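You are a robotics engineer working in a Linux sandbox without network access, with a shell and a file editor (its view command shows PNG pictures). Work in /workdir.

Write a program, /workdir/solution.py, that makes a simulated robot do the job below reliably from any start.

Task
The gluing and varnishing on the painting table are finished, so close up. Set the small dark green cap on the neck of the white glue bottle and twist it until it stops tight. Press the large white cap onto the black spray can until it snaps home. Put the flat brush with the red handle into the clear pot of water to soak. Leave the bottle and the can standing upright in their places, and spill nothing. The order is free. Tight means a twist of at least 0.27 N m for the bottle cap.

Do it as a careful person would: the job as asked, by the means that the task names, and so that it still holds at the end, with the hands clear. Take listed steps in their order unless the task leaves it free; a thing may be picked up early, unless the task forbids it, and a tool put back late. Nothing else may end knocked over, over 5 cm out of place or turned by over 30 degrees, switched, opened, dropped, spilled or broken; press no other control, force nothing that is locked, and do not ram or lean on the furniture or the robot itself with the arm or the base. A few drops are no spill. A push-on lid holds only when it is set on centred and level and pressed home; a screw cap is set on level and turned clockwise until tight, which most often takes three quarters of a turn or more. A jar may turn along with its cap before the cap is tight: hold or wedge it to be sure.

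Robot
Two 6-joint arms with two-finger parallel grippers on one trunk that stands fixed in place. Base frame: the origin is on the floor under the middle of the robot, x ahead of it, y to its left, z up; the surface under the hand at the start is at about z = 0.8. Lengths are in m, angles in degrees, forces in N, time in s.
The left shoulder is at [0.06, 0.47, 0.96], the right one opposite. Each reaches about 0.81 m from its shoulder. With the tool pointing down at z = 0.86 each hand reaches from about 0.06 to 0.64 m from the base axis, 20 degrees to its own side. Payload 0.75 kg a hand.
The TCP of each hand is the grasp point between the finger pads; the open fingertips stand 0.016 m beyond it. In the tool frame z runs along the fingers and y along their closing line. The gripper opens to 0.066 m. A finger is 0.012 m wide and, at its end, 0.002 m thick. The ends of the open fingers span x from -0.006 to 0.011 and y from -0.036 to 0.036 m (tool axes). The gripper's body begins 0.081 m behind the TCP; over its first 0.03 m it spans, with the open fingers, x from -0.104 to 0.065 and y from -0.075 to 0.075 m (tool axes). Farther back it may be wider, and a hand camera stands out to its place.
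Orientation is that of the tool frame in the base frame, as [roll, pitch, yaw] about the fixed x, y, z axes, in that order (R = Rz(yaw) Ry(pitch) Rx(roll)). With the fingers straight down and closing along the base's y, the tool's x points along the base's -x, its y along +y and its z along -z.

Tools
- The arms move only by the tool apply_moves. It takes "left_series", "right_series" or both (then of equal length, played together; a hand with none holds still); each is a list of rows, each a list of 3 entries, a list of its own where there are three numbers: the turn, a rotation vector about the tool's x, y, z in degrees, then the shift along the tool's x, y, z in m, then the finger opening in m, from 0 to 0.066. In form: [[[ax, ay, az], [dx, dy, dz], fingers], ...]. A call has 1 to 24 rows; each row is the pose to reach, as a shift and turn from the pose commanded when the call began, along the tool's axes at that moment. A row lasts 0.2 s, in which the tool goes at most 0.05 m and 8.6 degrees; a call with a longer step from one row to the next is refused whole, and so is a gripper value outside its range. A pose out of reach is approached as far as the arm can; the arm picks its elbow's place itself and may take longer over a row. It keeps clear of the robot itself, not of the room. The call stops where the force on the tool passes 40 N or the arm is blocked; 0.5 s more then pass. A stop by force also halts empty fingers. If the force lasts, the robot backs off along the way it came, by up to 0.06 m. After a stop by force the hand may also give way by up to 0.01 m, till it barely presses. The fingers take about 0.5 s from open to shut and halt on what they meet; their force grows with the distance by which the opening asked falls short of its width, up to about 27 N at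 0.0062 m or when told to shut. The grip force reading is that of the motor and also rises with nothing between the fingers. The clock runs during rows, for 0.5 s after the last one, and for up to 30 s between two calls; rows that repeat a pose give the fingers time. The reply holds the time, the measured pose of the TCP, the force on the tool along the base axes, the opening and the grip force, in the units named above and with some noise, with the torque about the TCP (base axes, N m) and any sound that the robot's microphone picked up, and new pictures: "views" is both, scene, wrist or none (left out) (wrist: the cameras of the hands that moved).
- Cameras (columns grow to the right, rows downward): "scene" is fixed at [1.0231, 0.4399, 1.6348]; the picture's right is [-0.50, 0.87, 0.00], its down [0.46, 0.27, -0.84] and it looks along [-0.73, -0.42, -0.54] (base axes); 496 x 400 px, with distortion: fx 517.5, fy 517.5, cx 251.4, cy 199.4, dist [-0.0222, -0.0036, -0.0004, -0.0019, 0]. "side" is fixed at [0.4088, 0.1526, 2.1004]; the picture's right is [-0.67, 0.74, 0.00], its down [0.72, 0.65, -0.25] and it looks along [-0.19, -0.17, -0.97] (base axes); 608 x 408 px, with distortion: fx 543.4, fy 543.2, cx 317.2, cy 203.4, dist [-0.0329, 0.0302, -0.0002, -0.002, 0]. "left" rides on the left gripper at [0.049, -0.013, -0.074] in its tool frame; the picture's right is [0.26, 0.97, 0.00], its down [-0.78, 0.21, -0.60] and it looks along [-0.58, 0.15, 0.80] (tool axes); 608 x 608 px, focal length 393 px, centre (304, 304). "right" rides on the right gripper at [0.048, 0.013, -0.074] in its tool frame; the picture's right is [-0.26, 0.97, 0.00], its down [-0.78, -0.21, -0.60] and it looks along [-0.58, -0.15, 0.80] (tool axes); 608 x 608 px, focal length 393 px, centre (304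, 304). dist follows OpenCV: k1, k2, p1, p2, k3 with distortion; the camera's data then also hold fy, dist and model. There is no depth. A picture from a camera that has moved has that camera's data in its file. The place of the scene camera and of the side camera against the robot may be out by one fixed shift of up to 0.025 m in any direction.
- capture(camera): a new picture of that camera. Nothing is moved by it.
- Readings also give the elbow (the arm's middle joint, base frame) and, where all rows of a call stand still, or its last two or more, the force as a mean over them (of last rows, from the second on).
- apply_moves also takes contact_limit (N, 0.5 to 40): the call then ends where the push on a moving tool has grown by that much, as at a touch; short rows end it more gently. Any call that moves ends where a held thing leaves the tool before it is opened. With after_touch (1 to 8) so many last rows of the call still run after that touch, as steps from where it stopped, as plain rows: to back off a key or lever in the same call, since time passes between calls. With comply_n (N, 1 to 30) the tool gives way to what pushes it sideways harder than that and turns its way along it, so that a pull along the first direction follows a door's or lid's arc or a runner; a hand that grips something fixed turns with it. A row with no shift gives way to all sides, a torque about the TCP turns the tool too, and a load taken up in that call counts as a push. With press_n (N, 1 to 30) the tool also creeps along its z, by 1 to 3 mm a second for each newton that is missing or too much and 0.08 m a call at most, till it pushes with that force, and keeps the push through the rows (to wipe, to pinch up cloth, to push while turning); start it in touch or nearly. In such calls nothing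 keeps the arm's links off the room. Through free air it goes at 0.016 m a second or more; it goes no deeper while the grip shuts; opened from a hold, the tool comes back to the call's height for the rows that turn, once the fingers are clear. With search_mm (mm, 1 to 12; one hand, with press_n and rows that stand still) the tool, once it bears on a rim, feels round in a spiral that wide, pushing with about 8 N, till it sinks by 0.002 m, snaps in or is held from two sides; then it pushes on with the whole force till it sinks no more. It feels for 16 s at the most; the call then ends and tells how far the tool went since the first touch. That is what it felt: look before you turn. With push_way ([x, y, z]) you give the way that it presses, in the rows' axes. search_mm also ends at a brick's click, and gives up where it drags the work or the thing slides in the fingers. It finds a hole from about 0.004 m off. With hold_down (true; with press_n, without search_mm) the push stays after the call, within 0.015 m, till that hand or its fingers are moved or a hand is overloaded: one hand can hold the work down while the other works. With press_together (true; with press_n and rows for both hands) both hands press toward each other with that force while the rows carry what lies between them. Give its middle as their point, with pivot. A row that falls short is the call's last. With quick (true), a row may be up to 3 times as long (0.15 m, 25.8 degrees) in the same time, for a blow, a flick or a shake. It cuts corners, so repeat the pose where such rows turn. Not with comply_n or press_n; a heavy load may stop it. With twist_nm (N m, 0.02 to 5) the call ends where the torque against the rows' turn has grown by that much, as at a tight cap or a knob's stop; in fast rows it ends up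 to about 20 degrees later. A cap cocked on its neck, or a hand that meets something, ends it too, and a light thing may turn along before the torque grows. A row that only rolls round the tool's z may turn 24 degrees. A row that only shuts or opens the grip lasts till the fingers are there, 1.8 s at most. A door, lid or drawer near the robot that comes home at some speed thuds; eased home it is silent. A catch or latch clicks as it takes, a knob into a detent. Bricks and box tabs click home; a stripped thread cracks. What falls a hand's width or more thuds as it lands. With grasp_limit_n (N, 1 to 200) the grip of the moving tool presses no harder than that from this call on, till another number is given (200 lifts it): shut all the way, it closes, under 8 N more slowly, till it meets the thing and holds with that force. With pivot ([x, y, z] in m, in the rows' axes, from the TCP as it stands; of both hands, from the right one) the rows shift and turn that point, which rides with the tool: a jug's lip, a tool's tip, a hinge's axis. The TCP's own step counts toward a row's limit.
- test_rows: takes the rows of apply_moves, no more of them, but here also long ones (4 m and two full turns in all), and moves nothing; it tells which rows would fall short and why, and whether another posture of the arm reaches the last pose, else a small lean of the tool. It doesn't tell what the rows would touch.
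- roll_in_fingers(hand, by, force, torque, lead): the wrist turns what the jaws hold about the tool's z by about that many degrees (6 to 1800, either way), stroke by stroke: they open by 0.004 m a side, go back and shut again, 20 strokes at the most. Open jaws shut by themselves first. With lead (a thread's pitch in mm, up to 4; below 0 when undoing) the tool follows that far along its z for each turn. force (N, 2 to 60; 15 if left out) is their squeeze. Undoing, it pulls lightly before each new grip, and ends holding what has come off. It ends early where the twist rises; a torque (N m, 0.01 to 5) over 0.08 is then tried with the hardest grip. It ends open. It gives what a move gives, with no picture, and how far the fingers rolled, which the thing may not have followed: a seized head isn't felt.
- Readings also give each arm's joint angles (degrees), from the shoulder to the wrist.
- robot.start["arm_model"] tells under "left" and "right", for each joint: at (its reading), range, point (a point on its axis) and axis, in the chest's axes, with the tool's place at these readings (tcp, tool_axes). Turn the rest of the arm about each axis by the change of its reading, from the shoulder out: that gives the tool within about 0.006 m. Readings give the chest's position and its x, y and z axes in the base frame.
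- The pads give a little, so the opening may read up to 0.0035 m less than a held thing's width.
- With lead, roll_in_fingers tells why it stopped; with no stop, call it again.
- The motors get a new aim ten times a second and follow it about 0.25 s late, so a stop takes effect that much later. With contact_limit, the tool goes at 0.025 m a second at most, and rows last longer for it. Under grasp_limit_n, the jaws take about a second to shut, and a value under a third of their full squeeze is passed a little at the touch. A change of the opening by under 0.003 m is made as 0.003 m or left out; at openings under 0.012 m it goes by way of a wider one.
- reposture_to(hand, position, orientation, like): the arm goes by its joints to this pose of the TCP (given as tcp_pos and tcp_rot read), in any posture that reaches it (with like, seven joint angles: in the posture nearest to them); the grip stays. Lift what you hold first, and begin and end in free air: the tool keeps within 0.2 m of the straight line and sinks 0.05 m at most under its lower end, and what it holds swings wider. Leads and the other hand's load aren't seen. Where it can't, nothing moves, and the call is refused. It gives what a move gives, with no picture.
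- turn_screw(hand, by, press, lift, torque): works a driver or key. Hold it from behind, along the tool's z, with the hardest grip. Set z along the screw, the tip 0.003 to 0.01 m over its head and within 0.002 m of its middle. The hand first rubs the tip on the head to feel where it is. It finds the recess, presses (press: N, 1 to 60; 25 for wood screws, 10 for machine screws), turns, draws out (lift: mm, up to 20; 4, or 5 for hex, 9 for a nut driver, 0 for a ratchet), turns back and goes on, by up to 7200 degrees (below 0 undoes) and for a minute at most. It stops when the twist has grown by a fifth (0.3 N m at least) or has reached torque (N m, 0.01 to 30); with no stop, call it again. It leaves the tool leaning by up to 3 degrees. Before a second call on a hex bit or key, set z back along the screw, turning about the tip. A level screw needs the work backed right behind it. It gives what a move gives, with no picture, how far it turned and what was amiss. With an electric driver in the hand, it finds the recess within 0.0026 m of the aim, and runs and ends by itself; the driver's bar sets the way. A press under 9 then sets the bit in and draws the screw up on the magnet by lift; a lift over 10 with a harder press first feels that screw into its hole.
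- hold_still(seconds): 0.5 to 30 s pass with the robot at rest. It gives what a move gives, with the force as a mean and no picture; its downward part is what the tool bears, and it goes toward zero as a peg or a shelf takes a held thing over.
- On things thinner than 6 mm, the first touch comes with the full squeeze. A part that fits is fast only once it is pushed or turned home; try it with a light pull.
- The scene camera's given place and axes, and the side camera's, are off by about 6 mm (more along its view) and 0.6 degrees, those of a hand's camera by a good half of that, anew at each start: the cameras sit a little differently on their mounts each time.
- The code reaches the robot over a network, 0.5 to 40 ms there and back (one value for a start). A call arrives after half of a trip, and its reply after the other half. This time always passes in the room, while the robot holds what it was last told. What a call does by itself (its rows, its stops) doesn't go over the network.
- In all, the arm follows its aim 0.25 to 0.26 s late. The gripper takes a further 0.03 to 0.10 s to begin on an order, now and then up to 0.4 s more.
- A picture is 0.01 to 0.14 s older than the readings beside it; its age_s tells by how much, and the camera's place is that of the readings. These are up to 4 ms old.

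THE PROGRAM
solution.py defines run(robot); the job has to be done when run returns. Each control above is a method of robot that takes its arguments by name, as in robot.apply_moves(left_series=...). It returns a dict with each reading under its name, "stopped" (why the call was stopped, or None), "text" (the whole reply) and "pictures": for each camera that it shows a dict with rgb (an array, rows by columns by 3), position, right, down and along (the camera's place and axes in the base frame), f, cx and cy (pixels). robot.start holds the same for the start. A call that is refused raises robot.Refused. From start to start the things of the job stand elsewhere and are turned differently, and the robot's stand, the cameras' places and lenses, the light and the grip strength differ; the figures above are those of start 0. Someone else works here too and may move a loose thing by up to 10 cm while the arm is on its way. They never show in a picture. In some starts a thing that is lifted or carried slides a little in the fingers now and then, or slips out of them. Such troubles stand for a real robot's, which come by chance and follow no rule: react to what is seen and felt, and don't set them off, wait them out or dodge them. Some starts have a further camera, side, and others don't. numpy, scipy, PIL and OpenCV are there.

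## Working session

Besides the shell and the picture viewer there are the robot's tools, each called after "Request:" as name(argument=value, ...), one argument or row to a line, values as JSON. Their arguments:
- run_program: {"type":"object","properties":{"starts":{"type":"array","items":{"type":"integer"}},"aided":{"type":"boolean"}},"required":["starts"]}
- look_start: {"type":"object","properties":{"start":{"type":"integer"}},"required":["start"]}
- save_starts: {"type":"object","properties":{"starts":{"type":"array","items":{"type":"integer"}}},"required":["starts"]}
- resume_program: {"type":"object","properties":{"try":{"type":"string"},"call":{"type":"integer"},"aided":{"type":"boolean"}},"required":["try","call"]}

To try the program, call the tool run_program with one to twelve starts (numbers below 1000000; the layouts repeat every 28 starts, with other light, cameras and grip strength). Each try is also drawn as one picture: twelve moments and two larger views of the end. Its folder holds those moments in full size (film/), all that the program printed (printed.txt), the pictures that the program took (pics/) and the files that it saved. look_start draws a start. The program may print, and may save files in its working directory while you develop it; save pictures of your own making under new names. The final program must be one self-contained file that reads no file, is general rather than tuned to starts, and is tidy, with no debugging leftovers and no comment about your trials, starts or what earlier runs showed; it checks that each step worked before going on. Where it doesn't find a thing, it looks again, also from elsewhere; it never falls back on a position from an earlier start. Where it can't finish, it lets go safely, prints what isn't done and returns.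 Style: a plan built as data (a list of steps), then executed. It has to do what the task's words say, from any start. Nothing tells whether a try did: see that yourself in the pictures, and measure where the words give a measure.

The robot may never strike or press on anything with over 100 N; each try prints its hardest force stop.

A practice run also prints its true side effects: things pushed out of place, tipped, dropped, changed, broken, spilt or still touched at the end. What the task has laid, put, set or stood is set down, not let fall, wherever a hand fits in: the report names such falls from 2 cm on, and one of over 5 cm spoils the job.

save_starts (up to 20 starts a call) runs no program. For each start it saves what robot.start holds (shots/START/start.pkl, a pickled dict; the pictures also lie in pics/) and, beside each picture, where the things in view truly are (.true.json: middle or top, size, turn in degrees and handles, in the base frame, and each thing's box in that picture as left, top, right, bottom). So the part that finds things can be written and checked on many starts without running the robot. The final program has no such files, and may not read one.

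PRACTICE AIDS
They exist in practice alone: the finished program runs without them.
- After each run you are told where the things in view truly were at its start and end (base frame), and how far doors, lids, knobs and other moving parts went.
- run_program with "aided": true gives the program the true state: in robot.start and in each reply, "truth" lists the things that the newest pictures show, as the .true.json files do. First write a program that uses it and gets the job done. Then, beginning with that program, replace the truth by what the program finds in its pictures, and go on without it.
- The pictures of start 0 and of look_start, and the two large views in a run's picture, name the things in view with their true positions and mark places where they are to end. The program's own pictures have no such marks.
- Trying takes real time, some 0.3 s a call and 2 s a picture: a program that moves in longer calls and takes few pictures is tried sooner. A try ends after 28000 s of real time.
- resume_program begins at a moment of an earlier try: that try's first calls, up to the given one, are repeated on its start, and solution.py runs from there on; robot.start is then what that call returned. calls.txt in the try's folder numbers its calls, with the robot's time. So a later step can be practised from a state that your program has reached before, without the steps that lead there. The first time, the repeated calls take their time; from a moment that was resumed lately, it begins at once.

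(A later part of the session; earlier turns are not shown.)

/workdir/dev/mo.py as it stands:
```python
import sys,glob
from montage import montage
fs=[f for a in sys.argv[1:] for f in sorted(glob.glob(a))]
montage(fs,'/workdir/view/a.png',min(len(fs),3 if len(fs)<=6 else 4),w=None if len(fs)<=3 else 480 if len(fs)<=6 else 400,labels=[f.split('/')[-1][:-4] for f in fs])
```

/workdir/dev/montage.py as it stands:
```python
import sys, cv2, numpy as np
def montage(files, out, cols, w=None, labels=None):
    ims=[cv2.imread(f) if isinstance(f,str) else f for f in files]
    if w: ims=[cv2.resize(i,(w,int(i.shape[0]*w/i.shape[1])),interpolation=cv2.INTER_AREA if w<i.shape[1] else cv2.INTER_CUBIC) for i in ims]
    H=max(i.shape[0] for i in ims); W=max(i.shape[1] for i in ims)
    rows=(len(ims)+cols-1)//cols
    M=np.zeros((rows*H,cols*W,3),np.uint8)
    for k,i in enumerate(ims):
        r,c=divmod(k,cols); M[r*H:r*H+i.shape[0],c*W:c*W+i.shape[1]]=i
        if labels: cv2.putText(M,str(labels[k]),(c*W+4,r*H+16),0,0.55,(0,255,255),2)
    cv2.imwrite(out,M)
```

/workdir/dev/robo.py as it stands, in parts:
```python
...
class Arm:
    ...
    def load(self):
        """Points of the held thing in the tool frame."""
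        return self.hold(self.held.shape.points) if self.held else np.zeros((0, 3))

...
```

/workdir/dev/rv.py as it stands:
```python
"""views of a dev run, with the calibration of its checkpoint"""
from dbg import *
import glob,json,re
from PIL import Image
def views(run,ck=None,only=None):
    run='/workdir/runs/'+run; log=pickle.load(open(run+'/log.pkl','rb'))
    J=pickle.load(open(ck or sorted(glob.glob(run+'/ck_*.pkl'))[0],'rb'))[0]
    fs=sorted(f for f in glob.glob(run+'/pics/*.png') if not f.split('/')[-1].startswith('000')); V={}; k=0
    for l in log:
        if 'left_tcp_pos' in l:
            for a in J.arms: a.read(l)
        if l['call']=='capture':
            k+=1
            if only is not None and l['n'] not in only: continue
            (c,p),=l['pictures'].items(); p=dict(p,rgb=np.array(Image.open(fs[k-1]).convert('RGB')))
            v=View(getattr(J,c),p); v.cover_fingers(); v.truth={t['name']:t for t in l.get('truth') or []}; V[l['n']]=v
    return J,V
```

Request:
run_program(
  starts=[122,117,150,178,66,131,132,133,134,135,136,137],
  aided=true,
)

```text
start 122: the program ran to its end; ended at 457 s after 288 calls; force stops 0; side effects: none; picture: runs/039_start122/film.png
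truly, at the start (base frame, m): glue bottle middle [0.459, 0.201, 0.878], turned 26.0 degrees; spray can middle [0.451, -0.19, 0.905], turned 46.0 degrees; small brush middle [0.276, -0.118, 0.805], turned 81.0 degrees; brush pot middle [0.384, 0.086, 0.86], turned -95.0 degrees; spray nozzle middle [0.451, -0.19, 1.022], slid to -0.0 (shut 0.0, open 0.003); spray can cap middle [0.36, -0.21, 0.827], turned -90.0 degrees; bottle cap middle [0.34, 0.23, 0.809], turned -90.0 degrees
truly, at the end (base frame, m): glue bottle middle [0.459, 0.201, 0.878], turned 27.0 degrees; spray can middle [0.451, -0.19, 0.905], turned 47.0 degrees; small brush middle [0.406, 0.105, 0.898], turned -131.0 degrees; brush pot middle [0.384, 0.086, 0.86], turned -95.0 degrees; spray can cap middle [0.451, -0.19, 1.016], turned -69.0 degrees; spray nozzle middle [0.451, -0.19, 1.022], slid to -0.0 (shut 0.0, open 0.003); bottle cap middle [0.459, 0.201, 0.951], turned -160.0 degrees
truly, parts that move: spray nozzle slides from 0 (shut) to 3 (open) mm: -0 at the start, -0 to -0 on the way, -0 at the end
The painting table is closed up.

start 117: the program ran to its end; ended at 636 s after 404 calls; force stops 0; side effects: none; picture: runs/039_start117/film.png
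truly, at the start (base frame, m): glue bottle middle [0.424, 0.248, 0.878], turned -2.0 degrees; spray can middle [0.301, -0.168, 0.905], turned 130.0 degrees; small brush middle [0.356, 0.06, 0.805], turned 179.0 degrees; brush pot middle [0.413, -0.035, 0.86], turned 14.0 degrees; spray nozzle middle [0.301, -0.168, 1.022], slid to -0.0 (shut 0.0, open 0.003); bottle cap middle [0.34, 0.18, 0.809], turned -90.0 degrees; spray can cap middle [0.36, -0.26, 0.827], turned -90.0 degrees
truly, at the end (base frame, m): glue bottle middle [0.425, 0.249, 0.878], turned -12.0 degrees; spray can middle [0.301, -0.168, 0.905], turned 129.0 degrees; small brush middle [0.433, -0.054, 0.897], turned 130.0 degrees; brush pot middle [0.413, -0.035, 0.86], turned 14.0 degrees; spray can cap middle [0.301, -0.168, 1.016], turned -113.0 degrees; spray nozzle middle [0.301, -0.168, 1.022], slid to -0.0 (shut 0.0, open 0.003); bottle cap middle [0.425, 0.249, 0.951], turned 49.0 degrees
truly, parts that move: spray nozzle slides from 0 (shut) to 3 (open) mm: -0 at the start, -0 to -0 on the way, -0 at the end
Trouble while trying to put the brush into the pot: the left arm fell short.
The painting table is closed up.

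start 150: the program ran to its end; ended at 536 s after 338 calls; force stops 0; side effects: none; picture: runs/039_start150/film.png
truly, at the start (base frame, m): glue bottle middle [0.459, 0.201, 0.878], turned 26.0 degrees; spray can middle [0.451, -0.19, 0.905], turned 46.0 degrees; small brush middle [0.276, -0.118, 0.805], turned 81.0 degrees; brush pot middle [0.384, 0.086, 0.86], turned -95.0 degrees; spray nozzle middle [0.451, -0.19, 1.022], slid to -0.0 (shut 0.0, open 0.003); spray can cap middle [0.36, -0.21, 0.827], turned -90.0 degrees; bottle cap middle [0.34, 0.23, 0.809], turned -90.0 degrees
truly, at the end (base frame, m): glue bottle middle [0.46, 0.201, 0.878], turned 27.0 degrees; spray can middle [0.451, -0.19, 0.905], turned 46.0 degrees; small brush middle [0.398, 0.108, 0.895], turned -120.0 degrees; brush pot middle [0.384, 0.086, 0.86], turned -95.0 degrees; spray can cap middle [0.451, -0.19, 1.016], turned -77.0 degrees; spray nozzle middle [0.451, -0.19, 1.022], slid to -0.0 (shut 0.0, open 0.003); bottle cap middle [0.46, 0.201, 0.951], turned -157.0 degrees
truly, parts that move: spray nozzle slides from 0 (shut) to 3 (open) mm: -0 at the start, -0 to -0 on the way, -0 at the end
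The painting table is closed up.

start 178: the program ran to its end; ended at 444 s after 286 calls; force stops 0; side effects: none; picture: runs/039_start178/film.png
truly, at the start (base frame, m): glue bottle middle [0.459, 0.201, 0.878], turned 26.0 degrees; spray can middle [0.451, -0.19, 0.905], turned 46.0 degrees; small brush middle [0.276, -0.118, 0.805], turned 81.0 degrees; brush pot middle [0.384, 0.086, 0.86], turned -95.0 degrees; spray nozzle middle [0.451, -0.19, 1.022], slid to -0.0 (shut 0.0, open 0.003); spray can cap middle [0.36, -0.21, 0.827], turned -90.0 degrees; bottle cap middle [0.34, 0.23, 0.809], turned -90.0 degrees
truly, at the end (base frame, m): glue bottle middle [0.455, 0.202, 0.878], turned 31.0 degrees; spray can middle [0.451, -0.19, 0.905], turned 46.0 degrees; small brush middle [0.391, 0.112, 0.896], turned -105.0 degrees; brush pot middle [0.384, 0.086, 0.86], turned -95.0 degrees; spray can cap middle [0.451, -0.19, 1.016], turned -73.0 degrees; spray nozzle middle [0.451, -0.19, 1.022], slid to -0.0 (shut 0.0, open 0.003); bottle cap middle [0.455, 0.202, 0.951], turned -159.0 degrees
truly, parts that move: spray nozzle slides from 0 (shut) to 3 (open) mm: -0 at the start, -0 to -0 on the way, -0 at the end
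The painting table is closed up.

start 66: the program ran to its end; ended at 572 s after 365 calls; force stops 0; side effects: none; picture: runs/039_start66/film.png
truly, at the start (base frame, m): glue bottle middle [0.459, 0.201, 0.878], turned 26.0 degrees; spray can middle [0.451, -0.19, 0.905], turned 46.0 degrees; small brush middle [0.276, -0.118, 0.805], turned 81.0 degrees; brush pot middle [0.384, 0.086, 0.86], turned -95.0 degrees; spray nozzle middle [0.451, -0.19, 1.022], slid to -0.0 (shut 0.0, open 0.003); spray can cap middle [0.36, -0.21, 0.827], turned -90.0 degrees; bottle cap middle [0.34, 0.23, 0.809], turned -90.0 degrees
truly, at the end (base frame, m): glue bottle middle [0.459, 0.201, 0.878], turned 24.0 degrees; spray can middle [0.451, -0.19, 0.905], turned 46.0 degrees; small brush middle [0.392, 0.111, 0.896], turned -106.0 degrees; brush pot middle [0.384, 0.086, 0.86], turned -95.0 degrees; spray can cap middle [0.451, -0.19, 1.016], turned -72.0 degrees; spray nozzle middle [0.451, -0.19, 1.022], slid to -0.0 (shut 0.0, open 0.003); bottle cap middle [0.459, 0.201, 0.951], turned 54.0 degrees
truly, parts that move: spray nozzle slides from 0 (shut) to 3 (open) mm: -0 at the start, -0 to -0 on the way, -0 at the end
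Trouble while trying to set the green cap on the glue bottle: the bottle came to stand off its new spot.
The painting table is closed up.

start 131: the program ran to its end; ended at 456 s after 293 calls; force stops 0; side effects: none; picture: runs/039_start131/film.png
truly, at the start (base frame, m): glue bottle middle [0.484, 0.021, 0.878], turned -132.0 degrees; spray can middle [0.387, -0.221, 0.905], turned 23.0 degrees; small brush middle [0.313, -0.068, 0.805], turned -99.0 degrees; brush pot middle [0.472, -0.097, 0.86], turned -148.0 degrees; spray nozzle middle [0.387, -0.221, 1.022], slid to -0.0 (shut 0.0, open 0.003); spray can cap middle [0.41, -0.31, 0.827], turned -90.0 degrees; bottle cap middle [0.39, 0.13, 0.809], turned -90.0 degrees
truly, at the end (base frame, m): glue bottle middle [0.481, 0.023, 0.878], turned -134.0 degrees; spray can middle [0.388, -0.219, 0.905], turned 23.0 degrees; small brush middle [0.494, -0.088, 0.894], turned -157.0 degrees; brush pot middle [0.472, -0.097, 0.86], turned -148.0 degrees; spray can cap middle [0.388, -0.219, 1.016], turned -97.0 degrees; spray nozzle middle [0.388, -0.219, 1.022], slid to -0.0 (shut 0.0, open 0.003); bottle cap middle [0.481, 0.023, 0.952], turned 127.0 degrees
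truly, parts that move: spray nozzle slides from 0 (shut) to 3 (open) mm: -0 at the start, -0 to -0 on the way, -0 at the end
The painting table is closed up.

start 132: the program ran to its end; ended at 437 s after 294 calls; force stops 0; side effects: none; picture: runs/039_start132/film.png
truly, at the start (base frame, m): glue bottle middle [0.457, 0.194, 0.878], turned -48.0 degrees; spray can middle [0.459, -0.193, 0.905], turned 5.0 degrees; small brush middle [0.311, -0.117, 0.805], turned 53.0 degrees; brush pot middle [0.454, -0.002, 0.86], turned 72.0 degrees; spray nozzle middle [0.459, -0.193, 1.022], slid to -0.0 (shut 0.0, open 0.003); bottle cap middle [0.34, 0.18, 0.809], turned -90.0 degrees; spray can cap middle [0.36, -0.26, 0.827], turned -90.0 degrees
truly, at the end (base frame, m): glue bottle middle [0.459, 0.195, 0.878], turned -50.0 degrees; spray can middle [0.459, -0.193, 0.905], turned 5.0 degrees; small brush middle [0.472, 0.014, 0.894], turned -144.0 degrees; brush pot middle [0.454, -0.002, 0.86], turned 72.0 degrees; spray can cap middle [0.459, -0.193, 1.016], turned -41.0 degrees; spray nozzle middle [0.459, -0.193, 1.022], slid to -0.0 (shut 0.0, open 0.003); bottle cap middle [0.459, 0.195, 0.951], turned 51.0 degrees
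truly, parts that move: spray nozzle slides from 0 (shut) to 3 (open) mm: -0 at the start, -0 to -0 on the way, -0 at the end
The painting table is closed up.

start 133: the program ran to its end; ended at 465 s after 309 calls; force stops 0; side effects: none; picture: runs/039_start133/film.png
truly, at the start (base frame, m): glue bottle middle [0.42, 0.261, 0.878], turned -51.0 degrees; spray can middle [0.394, -0.049, 0.905], turned 99.0 degrees; small brush middle [0.267, 0.023, 0.805], turned -102.0 degrees; brush pot middle [0.434, 0.117, 0.86], turned -127.0 degrees; spray nozzle middle [0.394, -0.049, 1.022], slid to -0.0 (shut 0.0, open 0.003); bottle cap middle [0.34, 0.23, 0.809], turned -90.0 degrees; spray can cap middle [0.36, -0.21, 0.827], turned -90.0 degrees
truly, at the end (base frame, m): glue bottle middle [0.42, 0.261, 0.878], turned -47.0 degrees; spray can middle [0.394, -0.049, 0.905], turned 99.0 degrees; small brush middle [0.446, 0.112, 0.887], turned 154.0 degrees; brush pot middle [0.434, 0.117, 0.86], turned -127.0 degrees; bottle cap middle [0.42, 0.261, 0.951], turned -166.0 degrees; spray can cap middle [0.394, -0.049, 1.016], turned -80.0 degrees; spray nozzle middle [0.394, -0.049, 1.022], slid to -0.0 (shut 0.0, open 0.003)
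truly, parts that move: spray nozzle slides from 0 (shut) to 3 (open) mm: -0 at the start, -0 to -0 on the way, -0 at the end
The painting table is closed up.

start 134: the program ran to its end; ended at 544 s after 362 calls; force stops 0; side effects: none; picture: runs/039_start134/film.png
truly, at the start (base frame, m): glue bottle middle [0.395, 0.199, 0.878], turned -148.0 degrees; spray can middle [0.282, -0.17, 0.905], turned -90.0 degrees; small brush middle [0.244, 0.031, 0.805], turned 101.0 degrees; brush pot middle [0.364, 0.014, 0.86], turned -13.0 degrees; spray nozzle middle [0.282, -0.17, 1.022], slid to -0.0 (shut 0.0, open 0.003); bottle cap middle [0.29, 0.18, 0.809], turned -90.0 degrees; spray can cap middle [0.31, -0.26, 0.827], turned -90.0 degrees
truly, at the end (base frame, m): glue bottle middle [0.394, 0.199, 0.878], turned -147.0 degrees; spray can middle [0.282, -0.17, 0.905], turned -90.0 degrees; small brush middle [0.389, -0.005, 0.898], turned 137.0 degrees; brush pot middle [0.365, 0.014, 0.86], turned -14.0 degrees; spray can cap middle [0.282, -0.17, 1.016], turned -101.0 degrees; spray nozzle middle [0.282, -0.17, 1.022], slid to -0.0 (shut 0.0, open 0.003); bottle cap middle [0.394, 0.199, 0.951], turned 71.0 degrees
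truly, parts that move: spray nozzle slides from 0 (shut) to 3 (open) mm: -0 at the start, -0 to -0 on the way, -0 at the end
The painting table is closed up.

start 135: the program ran to its end; ended at 513 s after 292 calls; force stops 2, the hardest at 47 N; side effects: none; picture: runs/039_start135/film.png
truly, at the start (base frame, m): glue bottle middle [0.43, 0.081, 0.878], turned 84.0 degrees; spray can middle [0.466, -0.232, 0.905], turned -168.0 degrees; small brush middle [0.286, -0.073, 0.805], turned 118.0 degrees; brush pot middle [0.441, -0.108, 0.86], turned -152.0 degrees; spray nozzle middle [0.466, -0.232, 1.022], slid to -0.0 (shut 0.0, open 0.003); spray can cap middle [0.36, -0.26, 0.827], turned -90.0 degrees; bottle cap middle [0.34, 0.18, 0.809], turned -90.0 degrees
truly, at the end (base frame, m): glue bottle middle [0.431, 0.084, 0.878], turned 78.0 degrees; spray can middle [0.468, -0.236, 0.905], turned -169.0 degrees; small brush middle [0.45, -0.084, 0.895], turned -118.0 degrees; brush pot middle [0.441, -0.108, 0.86], turned -152.0 degrees; spray can cap middle [0.468, -0.236, 1.016], turned -125.0 degrees; spray nozzle middle [0.468, -0.236, 1.022], slid to -0.0 (shut 0.0, open 0.003); bottle cap middle [0.431, 0.084, 0.951], turned 113.0 degrees
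truly, parts that move: spray nozzle slides from 0 (shut) to 3 (open) mm: -0 at the start, -0 to -0 on the way, -0 at the end
Trouble while trying to put the brush into the pot: stopped in row 2 (right hand): the force on the tool passed its limit at 40 N (the readings are from after the stop); the commanded pose is now the measured one.
The painting table is closed up.

start 136: the program ran to its end; ended at 683 s after 434 calls; force stops 0; side effects: none; picture: runs/039_start136/film.png
truly, at the start (base frame, m): glue bottle middle [0.47, 0.273, 0.878], turned -98.0 degrees; spray can middle [0.449, -0.132, 0.905], turned 12.0 degrees; small brush middle [0.276, 0.167, 0.805], turned 95.0 degrees; brush pot middle [0.374, 0.012, 0.86], turned -61.0 degrees; spray nozzle middle [0.449, -0.132, 1.022], slid to -0.0 (shut 0.0, open 0.003); bottle cap middle [0.34, 0.28, 0.809], turned -90.0 degrees; spray can cap middle [0.36, -0.16, 0.827], turned -90.0 degrees
truly, at the end (base frame, m): glue bottle middle [0.472, 0.275, 0.878], turned -100.0 degrees; spray can middle [0.449, -0.132, 0.905], turned 12.0 degrees; small brush middle [0.383, -0.009, 0.893], turned 110.0 degrees; brush pot middle [0.374, 0.012, 0.86], turned -61.0 degrees; bottle cap middle [0.472, 0.275, 0.951], turned 77.0 degrees; spray can cap middle [0.449, -0.132, 1.016], turned -127.0 degrees; spray nozzle middle [0.449, -0.132, 1.022], slid to -0.0 (shut 0.0, open 0.003)
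truly, parts that move: spray nozzle slides from 0 (shut) to 3 (open) mm: -0 at the start, -0 to -0 on the way, -0 at the end
Trouble while trying to put the brush into the pot: the left hand has no room to work.
The painting table is closed up.

start 137: the program ran to its end; ended at 412 s after 268 calls; force stops 0; side effects: none; picture: runs/039_start137/film.png
truly, at the start (base frame, m): glue bottle middle [0.419, 0.208, 0.878], turned -30.0 degrees; spray can middle [0.381, -0.153, 0.905], turned 68.0 degrees; small brush middle [0.314, 0.046, 0.805], turned -53.0 degrees; brush pot middle [0.454, 0.002, 0.86], turned -98.0 degrees; spray nozzle middle [0.381, -0.153, 1.022], slid to -0.0 (shut 0.0, open 0.003); bottle cap middle [0.34, 0.18, 0.809], turned -90.0 degrees; spray can cap middle [0.36, -0.26, 0.827], turned -90.0 degrees
truly, at the end (base frame, m): glue bottle middle [0.42, 0.206, 0.878], turned -31.0 degrees; spray can middle [0.381, -0.153, 0.905], turned 68.0 degrees; small brush middle [0.463, -0.007, 0.887], turned 138.0 degrees; brush pot middle [0.454, 0.002, 0.86], turned -98.0 degrees; spray can cap middle [0.381, -0.153, 1.016], turned -69.0 degrees; spray nozzle middle [0.381, -0.153, 1.022], slid to -0.0 (shut 0.0, open 0.003); bottle cap middle [0.42, 0.206, 0.951], turned 137.0 degrees
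truly, parts that move: spray nozzle slides from 0 (shut) to 3 (open) mm: -0 at the start, -0 to -0 on the way, -0 at the end
The painting table is closed up.
```

```bash
cd /workdir/runs; for s in 135 117 136; do echo "== $s"; k=$(grep -a -n '!!!!!' 039_start$s/dev.txt | head -1 | cut -d: -f1); sed -n "$((k-10)),$((k+8))p" 039_start$s/dev.txt | cut -c1-200; done; echo; awk '/===== screw/{f=1} /===== release/{f=0} f' 039_start131/dev.txt | grep press | cut -c1-120 | tail -8; cd ../dev; python t15.py 2>/dev/null | grep 039
```

```text
== 135
 83 hold brush sup 0.71 p [22.2, 1.3, 5.2] change [0.4, 0.1, -0.8] [0.2, 0.5, 0.2] w 0.0238 truth ([0.284, -0.068, 0.814], 119.0, 3)
 85 reach right [0.2776, -0.0649, 0.8264] calls 2 err [1.2, -0.1, -0.3] [0.1, 0.2, 0.3] q [53.0, 27.0, 102.0, 30.0, 46.0, -87.0]
 86 hold brush sup 0.72 p [22.5, 1.4, 4.6] change [0.3, 0.1, -0.9] [0.2, 0.9, 0.3] w 0.0238 truth ([0.285, -0.08, 0.813], 119.0, 3)
 87 reach right [0.2789, -0.0854, 0.8265] calls 1 err [-1.4, 0.2, -0.8] [-0.1, 0.3, 0.0] q [51.0, 25.0, 105.0, 31.0, 46.0, -90.0]
 88 hold brush sup 0.67 p [22.0, 1.2, 5.6] change [-0.0, 0.0, -0.1] [0.1, 0.2, 0.0] w 0.0238 truth ([0.284, -0.099, 0.814], 119.0, 3)
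 89 reach right [0.2795, -0.0956, 0.8266] calls 1 err [0.5, -1.3, -1.1] [-0.0, 0.0, -0.2] q [50.0, 24.0, 107.0, 31.0, 46.0, -92.0]
 90 hold brush sup 0.76 p [12.6, 1.8, -7.6] change [-9.4, 0.6, -13.4] [0.7, 36.2, 0.2] w 0.0238 truth ([0.287, -0.11, 0.813], 119.0, 3)
 91 hold brush sup 0.83 p [14.1, 2.3, -10.0] change [1.6, 0.5, -2.4] [0.0, -0.2, 0.6] w 0.0238 truth ([0.287, -0.11, 0.814], 119.0, 3)
 99 reach right [0.2817, -0.0982, 0.8106] calls 8 err [-4.6, -2.3, -3.6] [-0.8, 1.8, -1.6] q [36.0, 35.0, 111.0, 73.0, 62.0, -140.0]
100    >> apply_moves ['stopped in row 2 (right hand): the force on the tool passed its limit at 40 N (the readings are from after the stop); the commanded pose is now the measured one']
100 !!!!! Trouble('stopped in row 2 (right hand): the force on the tool passed its limit at 40 N (the readings are from after the stop); the commanded pose is now the measured one')
100 ===== make_safe 180.0
101 hold brush sup 0.75 p [1.2, 2.1, 10.1] change [-12.3, 0.1, 19.0] [-0.9, -0.9, 1.4] w 0.0238 truth ([0.288, -0.106, 0.809], 122.0, 0)
108    >> apply_moves ['stopped in row 2 (right hand): the force on the tool passed its limit at 47 N (the readings are from after the stop); the commanded pose is now the measured one']
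109 press (2, 24) p [0.2937, -0.1135, 0.8168] F [-6.1, -4.8, 11.1] Mz 0.0 q6 -140
110 jaws right 0.048 -> 0.0479 at [0.2938, -0.1133, 0.8169]
112 reach right [0.3193, -0.156, 0.8506] calls 2 err [1.5, -0.8, -1.0] [0.2, -0.2, -0.2] q [26.0, 29.0, 112.0, 64.0, 67.0, -138.0]
148 LOCATE bottle 14 True sup 0.7 p [0.4281, 0.0869, 0.8003] moved [-0.4, -0.2, 0.3] err [-1.9, 5.9]
148 LOCATE bottle cap 14 True sup 0.75 p [0.336, 0.1837, 0.8004] moved [-0.6, -0.3, 0.4] err [-4.0, 3.7]
== 117
118 reach left [0.4599, 0.0966, 0.8206] calls 3 err [0.1, -0.5, 2.5] [-0.1, 0.1, 0.1] q [41.0, 56.0, 47.0, 6.0, 86.0, 37.0]
119 jaws left 0.0 -> 0.0158 at [0.4613, 0.096, 0.8207]
121 reach left [0.4613, 0.096, 0.8607] calls 2 err [-0.9, 0.3, -0.3] [-0.2, -0.1, -0.4] q [41.0, 54.0, 42.0, 6.0, 92.0, 38.0]
122 hold brush sup 0.89 p [51.8, -0.2, 22.8] change [-0.6, -0.8, -2.5] [0.1, 0.9, -0.1] w 0.0158 truth ([0.402, 0.099, 0.847], 176.0, 0)
122 ===== dip_brush 207.9
124 hold brush sup 0.85 p [53.0, -0.5, 18.4] change [1.2, -0.3, -4.4] [-0.0, 4.8, -0.2] w 0.0158 truth ([0.272, 0.056, 1.074], 110.0, 48)
124 locate pot 1 True sup 0.59 p [0.4191, -0.0343, 0.801] moved [-0.5, 0.5, -0.4] err [6.1, 0.7]
126 reach left [0.4342, -0.0739, 1.0844] calls 2 err [-1.7, -0.1, -0.5] [-0.2, -0.3, 0.2] q [50.0, 26.0, 70.0, 45.0, 25.0, -51.0]
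127 hold brush sup 0.86 p [51.9, -0.6, 23.2] change [-1.1, -0.1, 4.8] [-0.2, -6.3, -0.2] w 0.0158 truth ([0.431, -0.077, 1.028], 107.0, 80)
127 gone? pot 0 0.86 ([0.413, -0.035, 0.86], 14.0, 0)
128 !!!!! Trouble('the left arm fell short')
128 brush fit 0.8625 [0.4335, -0.074, 1.0292] ([0.431, -0.072, 0.976], 94.0, 80)
128 ===== make_safe 225.6
132 reach left [0.4324, -0.07, 1.0532] calls 4 err [-1.7, -0.4, 2.3] [-0.2, -1.1, -0.2] q [50.0, 27.0, 79.0, 76.0, 18.0, -83.0]
133 reach left [0.433, -0.0727, 1.0741] calls 1 err [0.9, -0.0, 0.2] [0.1, 0.0, 0.2] q [50.0, 26.0, 77.0, 67.0, 19.0, -74.0]
134 reach left [0.4329, -0.0726, 1.0931] calls 1 err [1.4, -0.3, 0.4] [0.0, -0.0, -0.1] q [50.0, 25.0, 75.0, 59.0, 20.0, -65.0]
137 hold brush sup 0.89 p [51.8, 0.3, 21.0] change [-0.5, 1.2, 2.6] [-0.3, -4.0, 1.2] w 0.0158 truth ([0.406, 0.098, 0.846], 175.0, 9)
140 reach left [0.4597, 0.0968, 0.8212] calls 3 err [0.4, 0.9, 2.3] [0.0, 0.4, -0.1] q [41.0, 54.0, 50.0, 6.0, 83.0, 37.0]
142 jaws left 0.048 -> 0.0479 at [0.4603, 0.0967, 0.8187]
== 136
 90 presence can  0.16 ([0.449, -0.132, 0.905], 12.0, 0)
 90 ===== park 166.7
 91 ===== take_brush 171.2
 92 jaws left 0.048 -> 0.048 at [0.2701, 0.353, 1.1581]
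 94 locate brush 1 False sup 0.43 p [0.2837, 0.1629, 0.7996] moved [5.8, -4.5, -0.2] err [13.7, 64.9]
129 LOCATE bottle 14 True sup 0.69 p [0.4706, 0.2769, 0.8] moved [-0.0, -0.2, 0.4] err [0.6, 3.9]
129 LOCATE bottle cap 14 True sup 0.83 p [0.3402, 0.2823, 0.8001] moved [0.2, -0.0, 0.2] err [0.2, 2.3]
129 LOCATE can 14 True sup 0.73 p [0.4534, -0.1294, 0.8002] moved [-0.7, 0.3, 1.1] err [4.4, 2.6]
129 LOCATE pot 14 True sup 0.62 p [0.3767, 0.0145, 0.8015] moved [0.0, -0.1, 0.2] err [2.7, 2.5]
129 LOCATE brush 14 True sup 0.66 p [0.2717, 0.0986, 0.8001] moved [-6.1, -68.8, 0.4] err [1.7, 0.6]
129 !!!!! Trouble('the left hand has no room to work')
129 ===== make_safe 249.0
165 LOCATE bottle 14 True sup 0.72 p [0.4709, 0.2772, 0.7998] moved [0.4, 0.3, -0.3] err [0.9, 4.2]
165 LOCATE bottle cap 14 True sup 0.85 p [0.3401, 0.2822, 0.8] moved [-0.1, -0.1, -0.1] err [0.1, 2.2]
165 LOCATE can 14 True sup 0.72 p [0.4533, -0.1294, 0.8002] moved [-0.1, 0.0, -0.1] err [4.3, 2.6]
165 LOCATE pot 14 True sup 0.63 p [0.3767, 0.0147, 0.8011] moved [0.0, 0.2, -0.5] err [2.7, 2.7]
165 LOCATE brush 14 True sup 0.62 p [0.2715, 0.0984, 0.7992] moved [-0.2, -0.2, -0.9] err [1.5, 0.4]
165 ===== park 325.5
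165 ===== take_brush 325.5

220 press (5, 4) p [0.3406, 0.0268, 0.954] F [8.2, -14.3, 19.9] Mz 0.06 q6 -137
228 press (5, 4) p [0.3434, 0.0284, 0.9477] F [12.1, -21.9, 8.4] Mz 0.06 q6 115
229 press (5, 4) p [0.3437, 0.028, 0.9472] F [3.6, -6.2, 5.3] Mz 0.29 q6 80
230 press (5, 4) p [0.3436, 0.0273, 0.9472] F [3.6, -7.5, 7.6] Mz 0.29 q6 43
231 press (5, 4) p [0.3437, 0.0253, 0.9468] F [7.8, -16.5, 10.9] Mz 0.3 q6 7
232 press (5, 4) p [0.3417, 0.0247, 0.9467] F [0.7, -2.5, 4.8] Mz 0.1 q6 -29
233 press (5, 4) p [0.3398, 0.0245, 0.9458] F [8.9, -18.2, 16.7] Mz 0.48 q6 -64
234 press (5, 3) p [0.3405, 0.0259, 0.9456] F [8.4, -18.8, 16.3] Mz 0.31 q6 -76
039_start117  SNAP 8 hand tilt 15 cap tilt 1 est err [1.7 0.8] drift first [-1.3  0.3] last [0.8 0.3] total [2.4 1.1] |2.7| canz 0.1 hold [ 3. -0. 40.]
039_start122  SNAP 14 hand tilt 40 cap tilt 1 est err [ 3. -1.] drift first [-0.1 -0.4] last [-0.2 -0.4] total [ 2.8 -1.4] |3.1| canz -2.3 hold [19. -0. 42.]
039_start131  SNAP 6 hand tilt 30 cap tilt 1 est err [ 1.5 -0.8] drift first [-0.3  0.3] last [ 0.7 -0.2] total [ 2.1 -0.9] |2.3| canz -0.4 hold [15. -0. 43.]
039_start132  SNAP 6 hand tilt 11 cap tilt 1 est err [ 0.6 -0. ] drift first [-0.7  0.2] last [-0.4 -0.1] total [ 0.2 -0.1] |0.3| canz -1.4 hold [10. -0. 41.]
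039_start133  SNAP 6 hand tilt 20 cap tilt 1 est err [ 0.4 -0.2] drift first [-0.4  0.8] last [-1.2  1.8] total [-0.8  1.7] |1.9| canz -1.1 hold [16.  0. 39.]
039_start134  SNAP 6 hand tilt 15 cap tilt 3 est err [ 2.3 -0.2] drift first [1.4 0.6] last [-1.1  1. ] total [1.1 0.7] |1.4| canz 0.7 hold [ 6.  0. 42.]
039_start135  SNAP 6 hand tilt 11 cap tilt 0 est err [ 0.4 -0. ] drift first [-0.7 -0. ] last [-1.9 -0.2] total [-1.4 -0.3] |1.5| canz 1.0 hold [ 9.  0. 46.]
039_start136  SNAP 14 hand tilt 35 cap tilt 0 est err [ 3.  -0.9] drift first [-0.1  0.3] last [-7.8  1.1] total [-4.8  0.2] |4.8| canz -0.4 hold [13.  0. 40.]
039_start137  SNAP 8 hand tilt 25 cap tilt 0 est err [1.1 0.6] drift first [-1.4  0.2] last [-1.4 -0.7] total [-0.3 -0.1] |0.3| canz 0.8 hold [10. -0. 46.]
039_start150  SNAP 8 hand tilt 39 cap tilt 1 est err [ 2.1 -1. ] drift first [ 1.  -0.2] last [-3.6  0.6] total [-1.5 -0.4] |1.5| canz -3.0 hold [17. -0. 41.]
039_start178  SNAP 6 hand tilt 40 cap tilt 0 est err [ 1.8 -0.5] drift first [-2.7 -0.2] last [-2.4  0.5] total [-0.6 -0. ] |0.6| canz -0.3 hold [20. -0. 40.]
039_start66   SNAP 8 hand tilt 39 cap tilt 0 est err [ 1.1 -1. ] drift first [-0.1 -0.2] last [-1.2  1.2] total [-0.2  0.2] |0.3| canz -2.4 hold [17. -0. 42.]
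```

```bash
cd /workdir/runs; awk '/===== set_bottle/{f=1} /===== release/{f=0} f' 039_start131/dev.txt | cut -c1-170; python - <<'E'
import pickle,numpy as np
L=pickle.load(open('/workdir/runs/039_start117/log.pkl','rb'))
for l in L:
    if 126<=l['n']<=131 and 'left_tcp_pos' in l: print(l['n'],l['call'],l['time_s'],l['left_tcp_pos'],l['left_joint angles'],l['left_wrist_force'],l['left_moment'],l.get('stopped'))
l=[l for l in L if l['n']==128][0]; print(l.keys()); print(l['text'][:600]); 
a=l.get('args') or l.get('kw'); print(np.array([r[0]+r[1] for r in a['left_series']]).round(3)[::3] if a else None)
E
cd 039_start135; python /workdir/dev/mo.py 'ov/088*' 'ov/09*' 'ov/101*'
```

```text
165 ===== set_bottle_cap 278.8
167 hold bottle cap sup 0.87 p [0.2, 0.3, 17.8] change [-0.1, 0.1, 0.2] [-0.1, 0.1, 0.0] w 0.028 truth ([0.366, 0.055, 1.021], -82.0, 1)
167 locate bottle 1 True sup 0.77 p [0.3426, 0.0263, 0.8018] moved [2.7, -1.1, -0.4] err [-0.4, 3.3]
169 reach left [0.3426, 0.0261, 0.9916] calls 2 err [-1.0, 0.3, -1.2] [-0.1, 0.0, -0.1] q [57.0, 37.0, 48.0, 0.0, 95.0, -0.0]
170 hold bottle cap sup 0.81 p [0.4, 0.1, 17.3] change [0.2, -0.1, -0.5] [0.0, 0.0, -0.0] w 0.028 truth ([0.344, 0.025, 0.987], -82.0, 0)
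170 gone? bottle 0 0.78 ([0.343, 0.023, 0.878], -132.0, 0)
173 reach left [0.3428, 0.026, 0.9792] calls 3 err [-0.2, -0.4, -1.1] [0.0, -0.2, 0.1] q [57.0, 36.0, 51.0, 0.0, 92.0, -0.0]
174 reach left [0.3426, 0.0256, 0.9803] calls 1 err [0.1, 0.1, -0.1] [-0.1, -0.1, -0.0] q [57.0, 36.0, 51.0, 0.0, 92.0, -0.0]
175 press (2,) p [0.3427, 0.0256, 0.9709] F [14.9, -24.6, 5.8] Mz -0.04 q6 0
176 press (1, 5) p [0.3426, 0.0256, 0.9707] F [14.0, -21.6, 8.1] Mz 0.0 q6 0
177 jaws left 0.048 -> 0.048 at [0.3426, 0.026, 0.9704]
179 reach left [0.3426, 0.0256, 1.0207] calls 2 err [-0.5, 0.2, -0.9] [0.0, 0.2, -0.4] q [57.0, 37.0, 42.0, 0.0, 100.0, 0.0]
180 presence bottle capped 0.75 ([0.343, 0.024, 0.878], -132.0, 0)
180 presence bottle  0.62 ([0.343, 0.024, 0.878], -132.0, 0)
180 ===== park 298.2
181 ===== hold_bottle 303.8
182 jaws right 0.066 -> 0.0658 at [0.2673, -0.3551, 1.1641]
184 reposture right [50.0, -10.0, 103.0, -12.0, 13.0, 37.0] -> [55.0, -0.0, 115.0, -5.0, -13.0, 18.0] err [-0.5, -0.2, 0.5, 0.7, -0.8, -0.9] dt 1.2
186 locate bottle 1 True sup 0.62 p [0.3429, 0.0288, 0.7988] moved [0.6, 3.8, -3.0] err [-0.1, 4.8]
189 reach right [0.3156, -0.0191, 0.8871] calls 3 err [-0.8, 1.4, -0.3] [-0.3, -0.3, 0.1] q [61.0, 30.0, 127.0, 0.0, -59.0, 0.0]
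190 locate bottle 1 True sup 0.72 p [0.3427, 0.0284, 0.7984] moved [-0.2, -0.3, -0.4] err [-0.3, 4.4]
194 reach right [0.3154, -0.0194, 0.8866] calls 4 err [-0.4, 0.2, 0.7] [-0.4, 0.1, -0.3] q [60.0, 30.0, 127.0, -0.0, -58.0, -0.0]
195 reach right [0.3449, 0.0322, 0.8783] calls 1 err [1.1, -0.7, -0.5] [-0.1, 0.5, -0.2] q [60.0, 37.0, 113.0, -0.0, -51.0, -0.0]
196 jaws right 0.0 -> 0.05 at [0.3449, 0.0317, 0.8771]
196 ===== screw_bottle_cap 325.5
198 locate bottle 1 True sup 0.85 p [0.3427, 0.0255, 0.7967] moved [-0.1, -2.9, -1.7] err [-1.3, 2.5]
202 reach left [0.3427, 0.0255, 0.9897] calls 4 err [1.4, -0.4, -0.8] [0.6, 0.7, -0.1] q [58.0, 36.0, 49.0, -0.0, 94.0, 150.0]
203 locate bottle 1 True sup 0.84 p [0.3429, 0.0262, 0.7963] moved [0.3, 0.7, -0.4] err [-1.1, 3.2]
208 reach left [0.3429, 0.0262, 0.9893] calls 5 err [-0.3, -0.0, 1.0] [-0.2, 0.1, -0.0] q [57.0, 37.0, 49.0, 0.0, 94.0, 150.0]
211 reach left [0.3429, 0.0262, 0.9643] calls 3 err [-1.0, 0.1, 4.9] [-0.2, -0.6, 0.1] q [57.0, 37.0, 54.0, -0.0, 90.0, 150.0]
212 jaws left 0.0 -> 0.0283 at [0.3424, 0.0279, 0.9578]
213 press (5, 4) p [0.3433, 0.0278, 0.9574] F [13.2, -21.0, 11.6] Mz 0.06 q6 115
214 press (5, 4) p [0.3433, 0.0276, 0.9572] F [13.9, -20.5, 13.4] Mz 0.07 q6 79
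215 press (5, 4) p [0.3424, 0.0273, 0.957] F [1.0, -1.8, 2.5] Mz 0.04 q6 43
216 press (5, 4) p [0.3423, 0.0259, 0.9564] F [13.3, -21.7, 14.9] Mz 0.05 q6 7
217 press (5, 4) p [0.341, 0.0257, 0.9556] F [11.6, -19.2, 16.8] Mz 0.05 q6 -29
218 press (5, 4) p [0.34, 0.026, 0.9551] F [6.4, -13.1, 15.7] Mz 0.07 q6 -65
219 press (5, 4) p [0.3399, 0.0264, 0.9545] F [-0.3, -3.3, 10.8] Mz 0.06 q6 -101
220 press (5, 4) p [0.3406, 0.0268, 0.954] F [8.2, -14.3, 19.9] Mz 0.06 q6 -137
221 jaws left 0.048 -> 0.0483 at [0.3403, 0.0285, 0.9468]
226 reach left [0.3424, 0.0279, 0.9558] calls 3 err [-0.2, -0.4, 8.8] [-0.5, -1.1, 0.0] q [57.0, 38.0, 55.0, -0.0, 89.0, 150.0]
227 jaws left 0.0 -> 0.0265 at [0.3426, 0.0282, 0.9485]
228 press (5, 4) p [0.3434, 0.0284, 0.9477] F [12.1, -21.9, 8.4] Mz 0.06 q6 115
229 press (5, 4) p [0.3437, 0.028, 0.9472] F [3.6, -6.2, 5.3] Mz 0.29 q6 80
230 press (5, 4) p [0.3436, 0.0273, 0.9472] F [3.6, -7.5, 7.6] Mz 0.29 q6 43
231 press (5, 4) p [0.3437, 0.0253, 0.9468] F [7.8, -16.5, 10.9] Mz 0.3 q6 7
232 press (5, 4) p [0.3417, 0.0247, 0.9467] F [0.7, -2.5, 4.8] Mz 0.1 q6 -29
233 press (5, 4) p [0.3398, 0.0245, 0.9458] F [8.9, -18.2, 16.7] Mz 0.48 q6 -64
234 press (5, 3) p [0.3405, 0.0259, 0.9456] F [8.4, -18.8, 16.3] Mz 0.31 q6 -76
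126 apply_moves 219.7 [0.4283, -0.0769, 1.0803] [50.7, 26.7, 0.0, 70.3, 44.1, 25.9, -49.8] [-10.1, 11.9, -1.0] [0.23, 0.15, -0.29] None
128 apply_moves 225.6 [0.4254, -0.0737, 1.0291] [50.6, 27.7, 0.0, 81.2, 80.9, 18.5, -88.8] [7.0, -10.3, 15.5] [-0.09, -0.06, -0.48] None
129 apply_moves 227.3 [0.4278, -0.0674, 1.0225] [50.2, 27.6, 0.0, 80.8, 69.9, 19.1, -77.9] [-9.0, 7.7, -2.0] [-0.11, -0.14, 0.38] None
130 apply_moves 228.9 [0.4284, -0.0729, 1.0369] [50.4, 27.6, 0.0, 79.2, 71.1, 19.3, -78.5] [-2.7, 1.7, -6.6] [-0.08, -0.06, 0.27] None
131 apply_moves 229.9 [0.4256, -0.0738, 1.0438] [50.6, 27.0, 0.0, 79.1, 70.7, 19.2, -78.0] [5.0, -3.8, -5.1] [0.13, 0.1, -0.39] None
dict_keys(['stopped', 'text', 'time_s', 'left_tcp_pos', 'left_tcp_rot', 'left_wrist_force', 'left_moment', 'left_gripper_width', 'left_grasp_force', 'left_joint angles', 'left_elbow', 'right_tcp_pos', 'right_tcp_rot', 'right_wrist_force', 'right_moment', 'right_gripper_width', 'right_grasp_force', 'right_joint angles', 'right_elbow', "left joints allow a turn about the tool's z of", 'chest position', 'chest axes', 'truth', 'pictures', 'call', 'n', 'kw'])
time_s: 225.6
left_tcp_pos: [0.4254, -0.0737, 1.0291]
left_tcp_rot: [177.2, 69.2, 106.9]
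left_wrist_force: [7.0, -10.3, 15.5]
left_moment: [-0.09, -0.06, -0.48]
left_gripper_width: 0.0158
left_grasp_force: 28.2
left_joint angles: [50.6, 27.7, 0.0, 81.2, 80.9, 18.5, -88.8]
left_elbow: [0.1821, 0.3211, 1.198]
right_tcp_pos: [0.258, -0.347, 1.1599]
right_tcp_rot: [176.7, -1.6, 159.8]
right_wrist_force: [1.3, 0.3, 0.6]
right_moment: [-0.01, 0.02, 0.0]
right_gripper_width: 0.066
right_grasp_force: 0.1
right_joint angles: [28.9, -21.7, 0.0, 92.5, 3.6, 107.7, 50.2]
right_elbow: [0.011, -0.4968, 1.261
[[-0.189  0.143 -0.021  0.004  0.001  0.001]
 [-0.173  0.152 -0.006  0.01   0.     0.003]
 [-0.147  0.16   0.013  0.017  0.     0.005]
 [-0.12   0.174  0.036  0.026  0.     0.008]
 [-0.099  0.193  0.063  0.038  0.     0.012]
 [-0.049  0.201  0.096  0.051 -0.     0.016]
 [-0.026  0.217  0.127  0.064 -0.     0.02 ]
 [ 0.019  0.223  0.16   0.078 -0.     0.024]]
```

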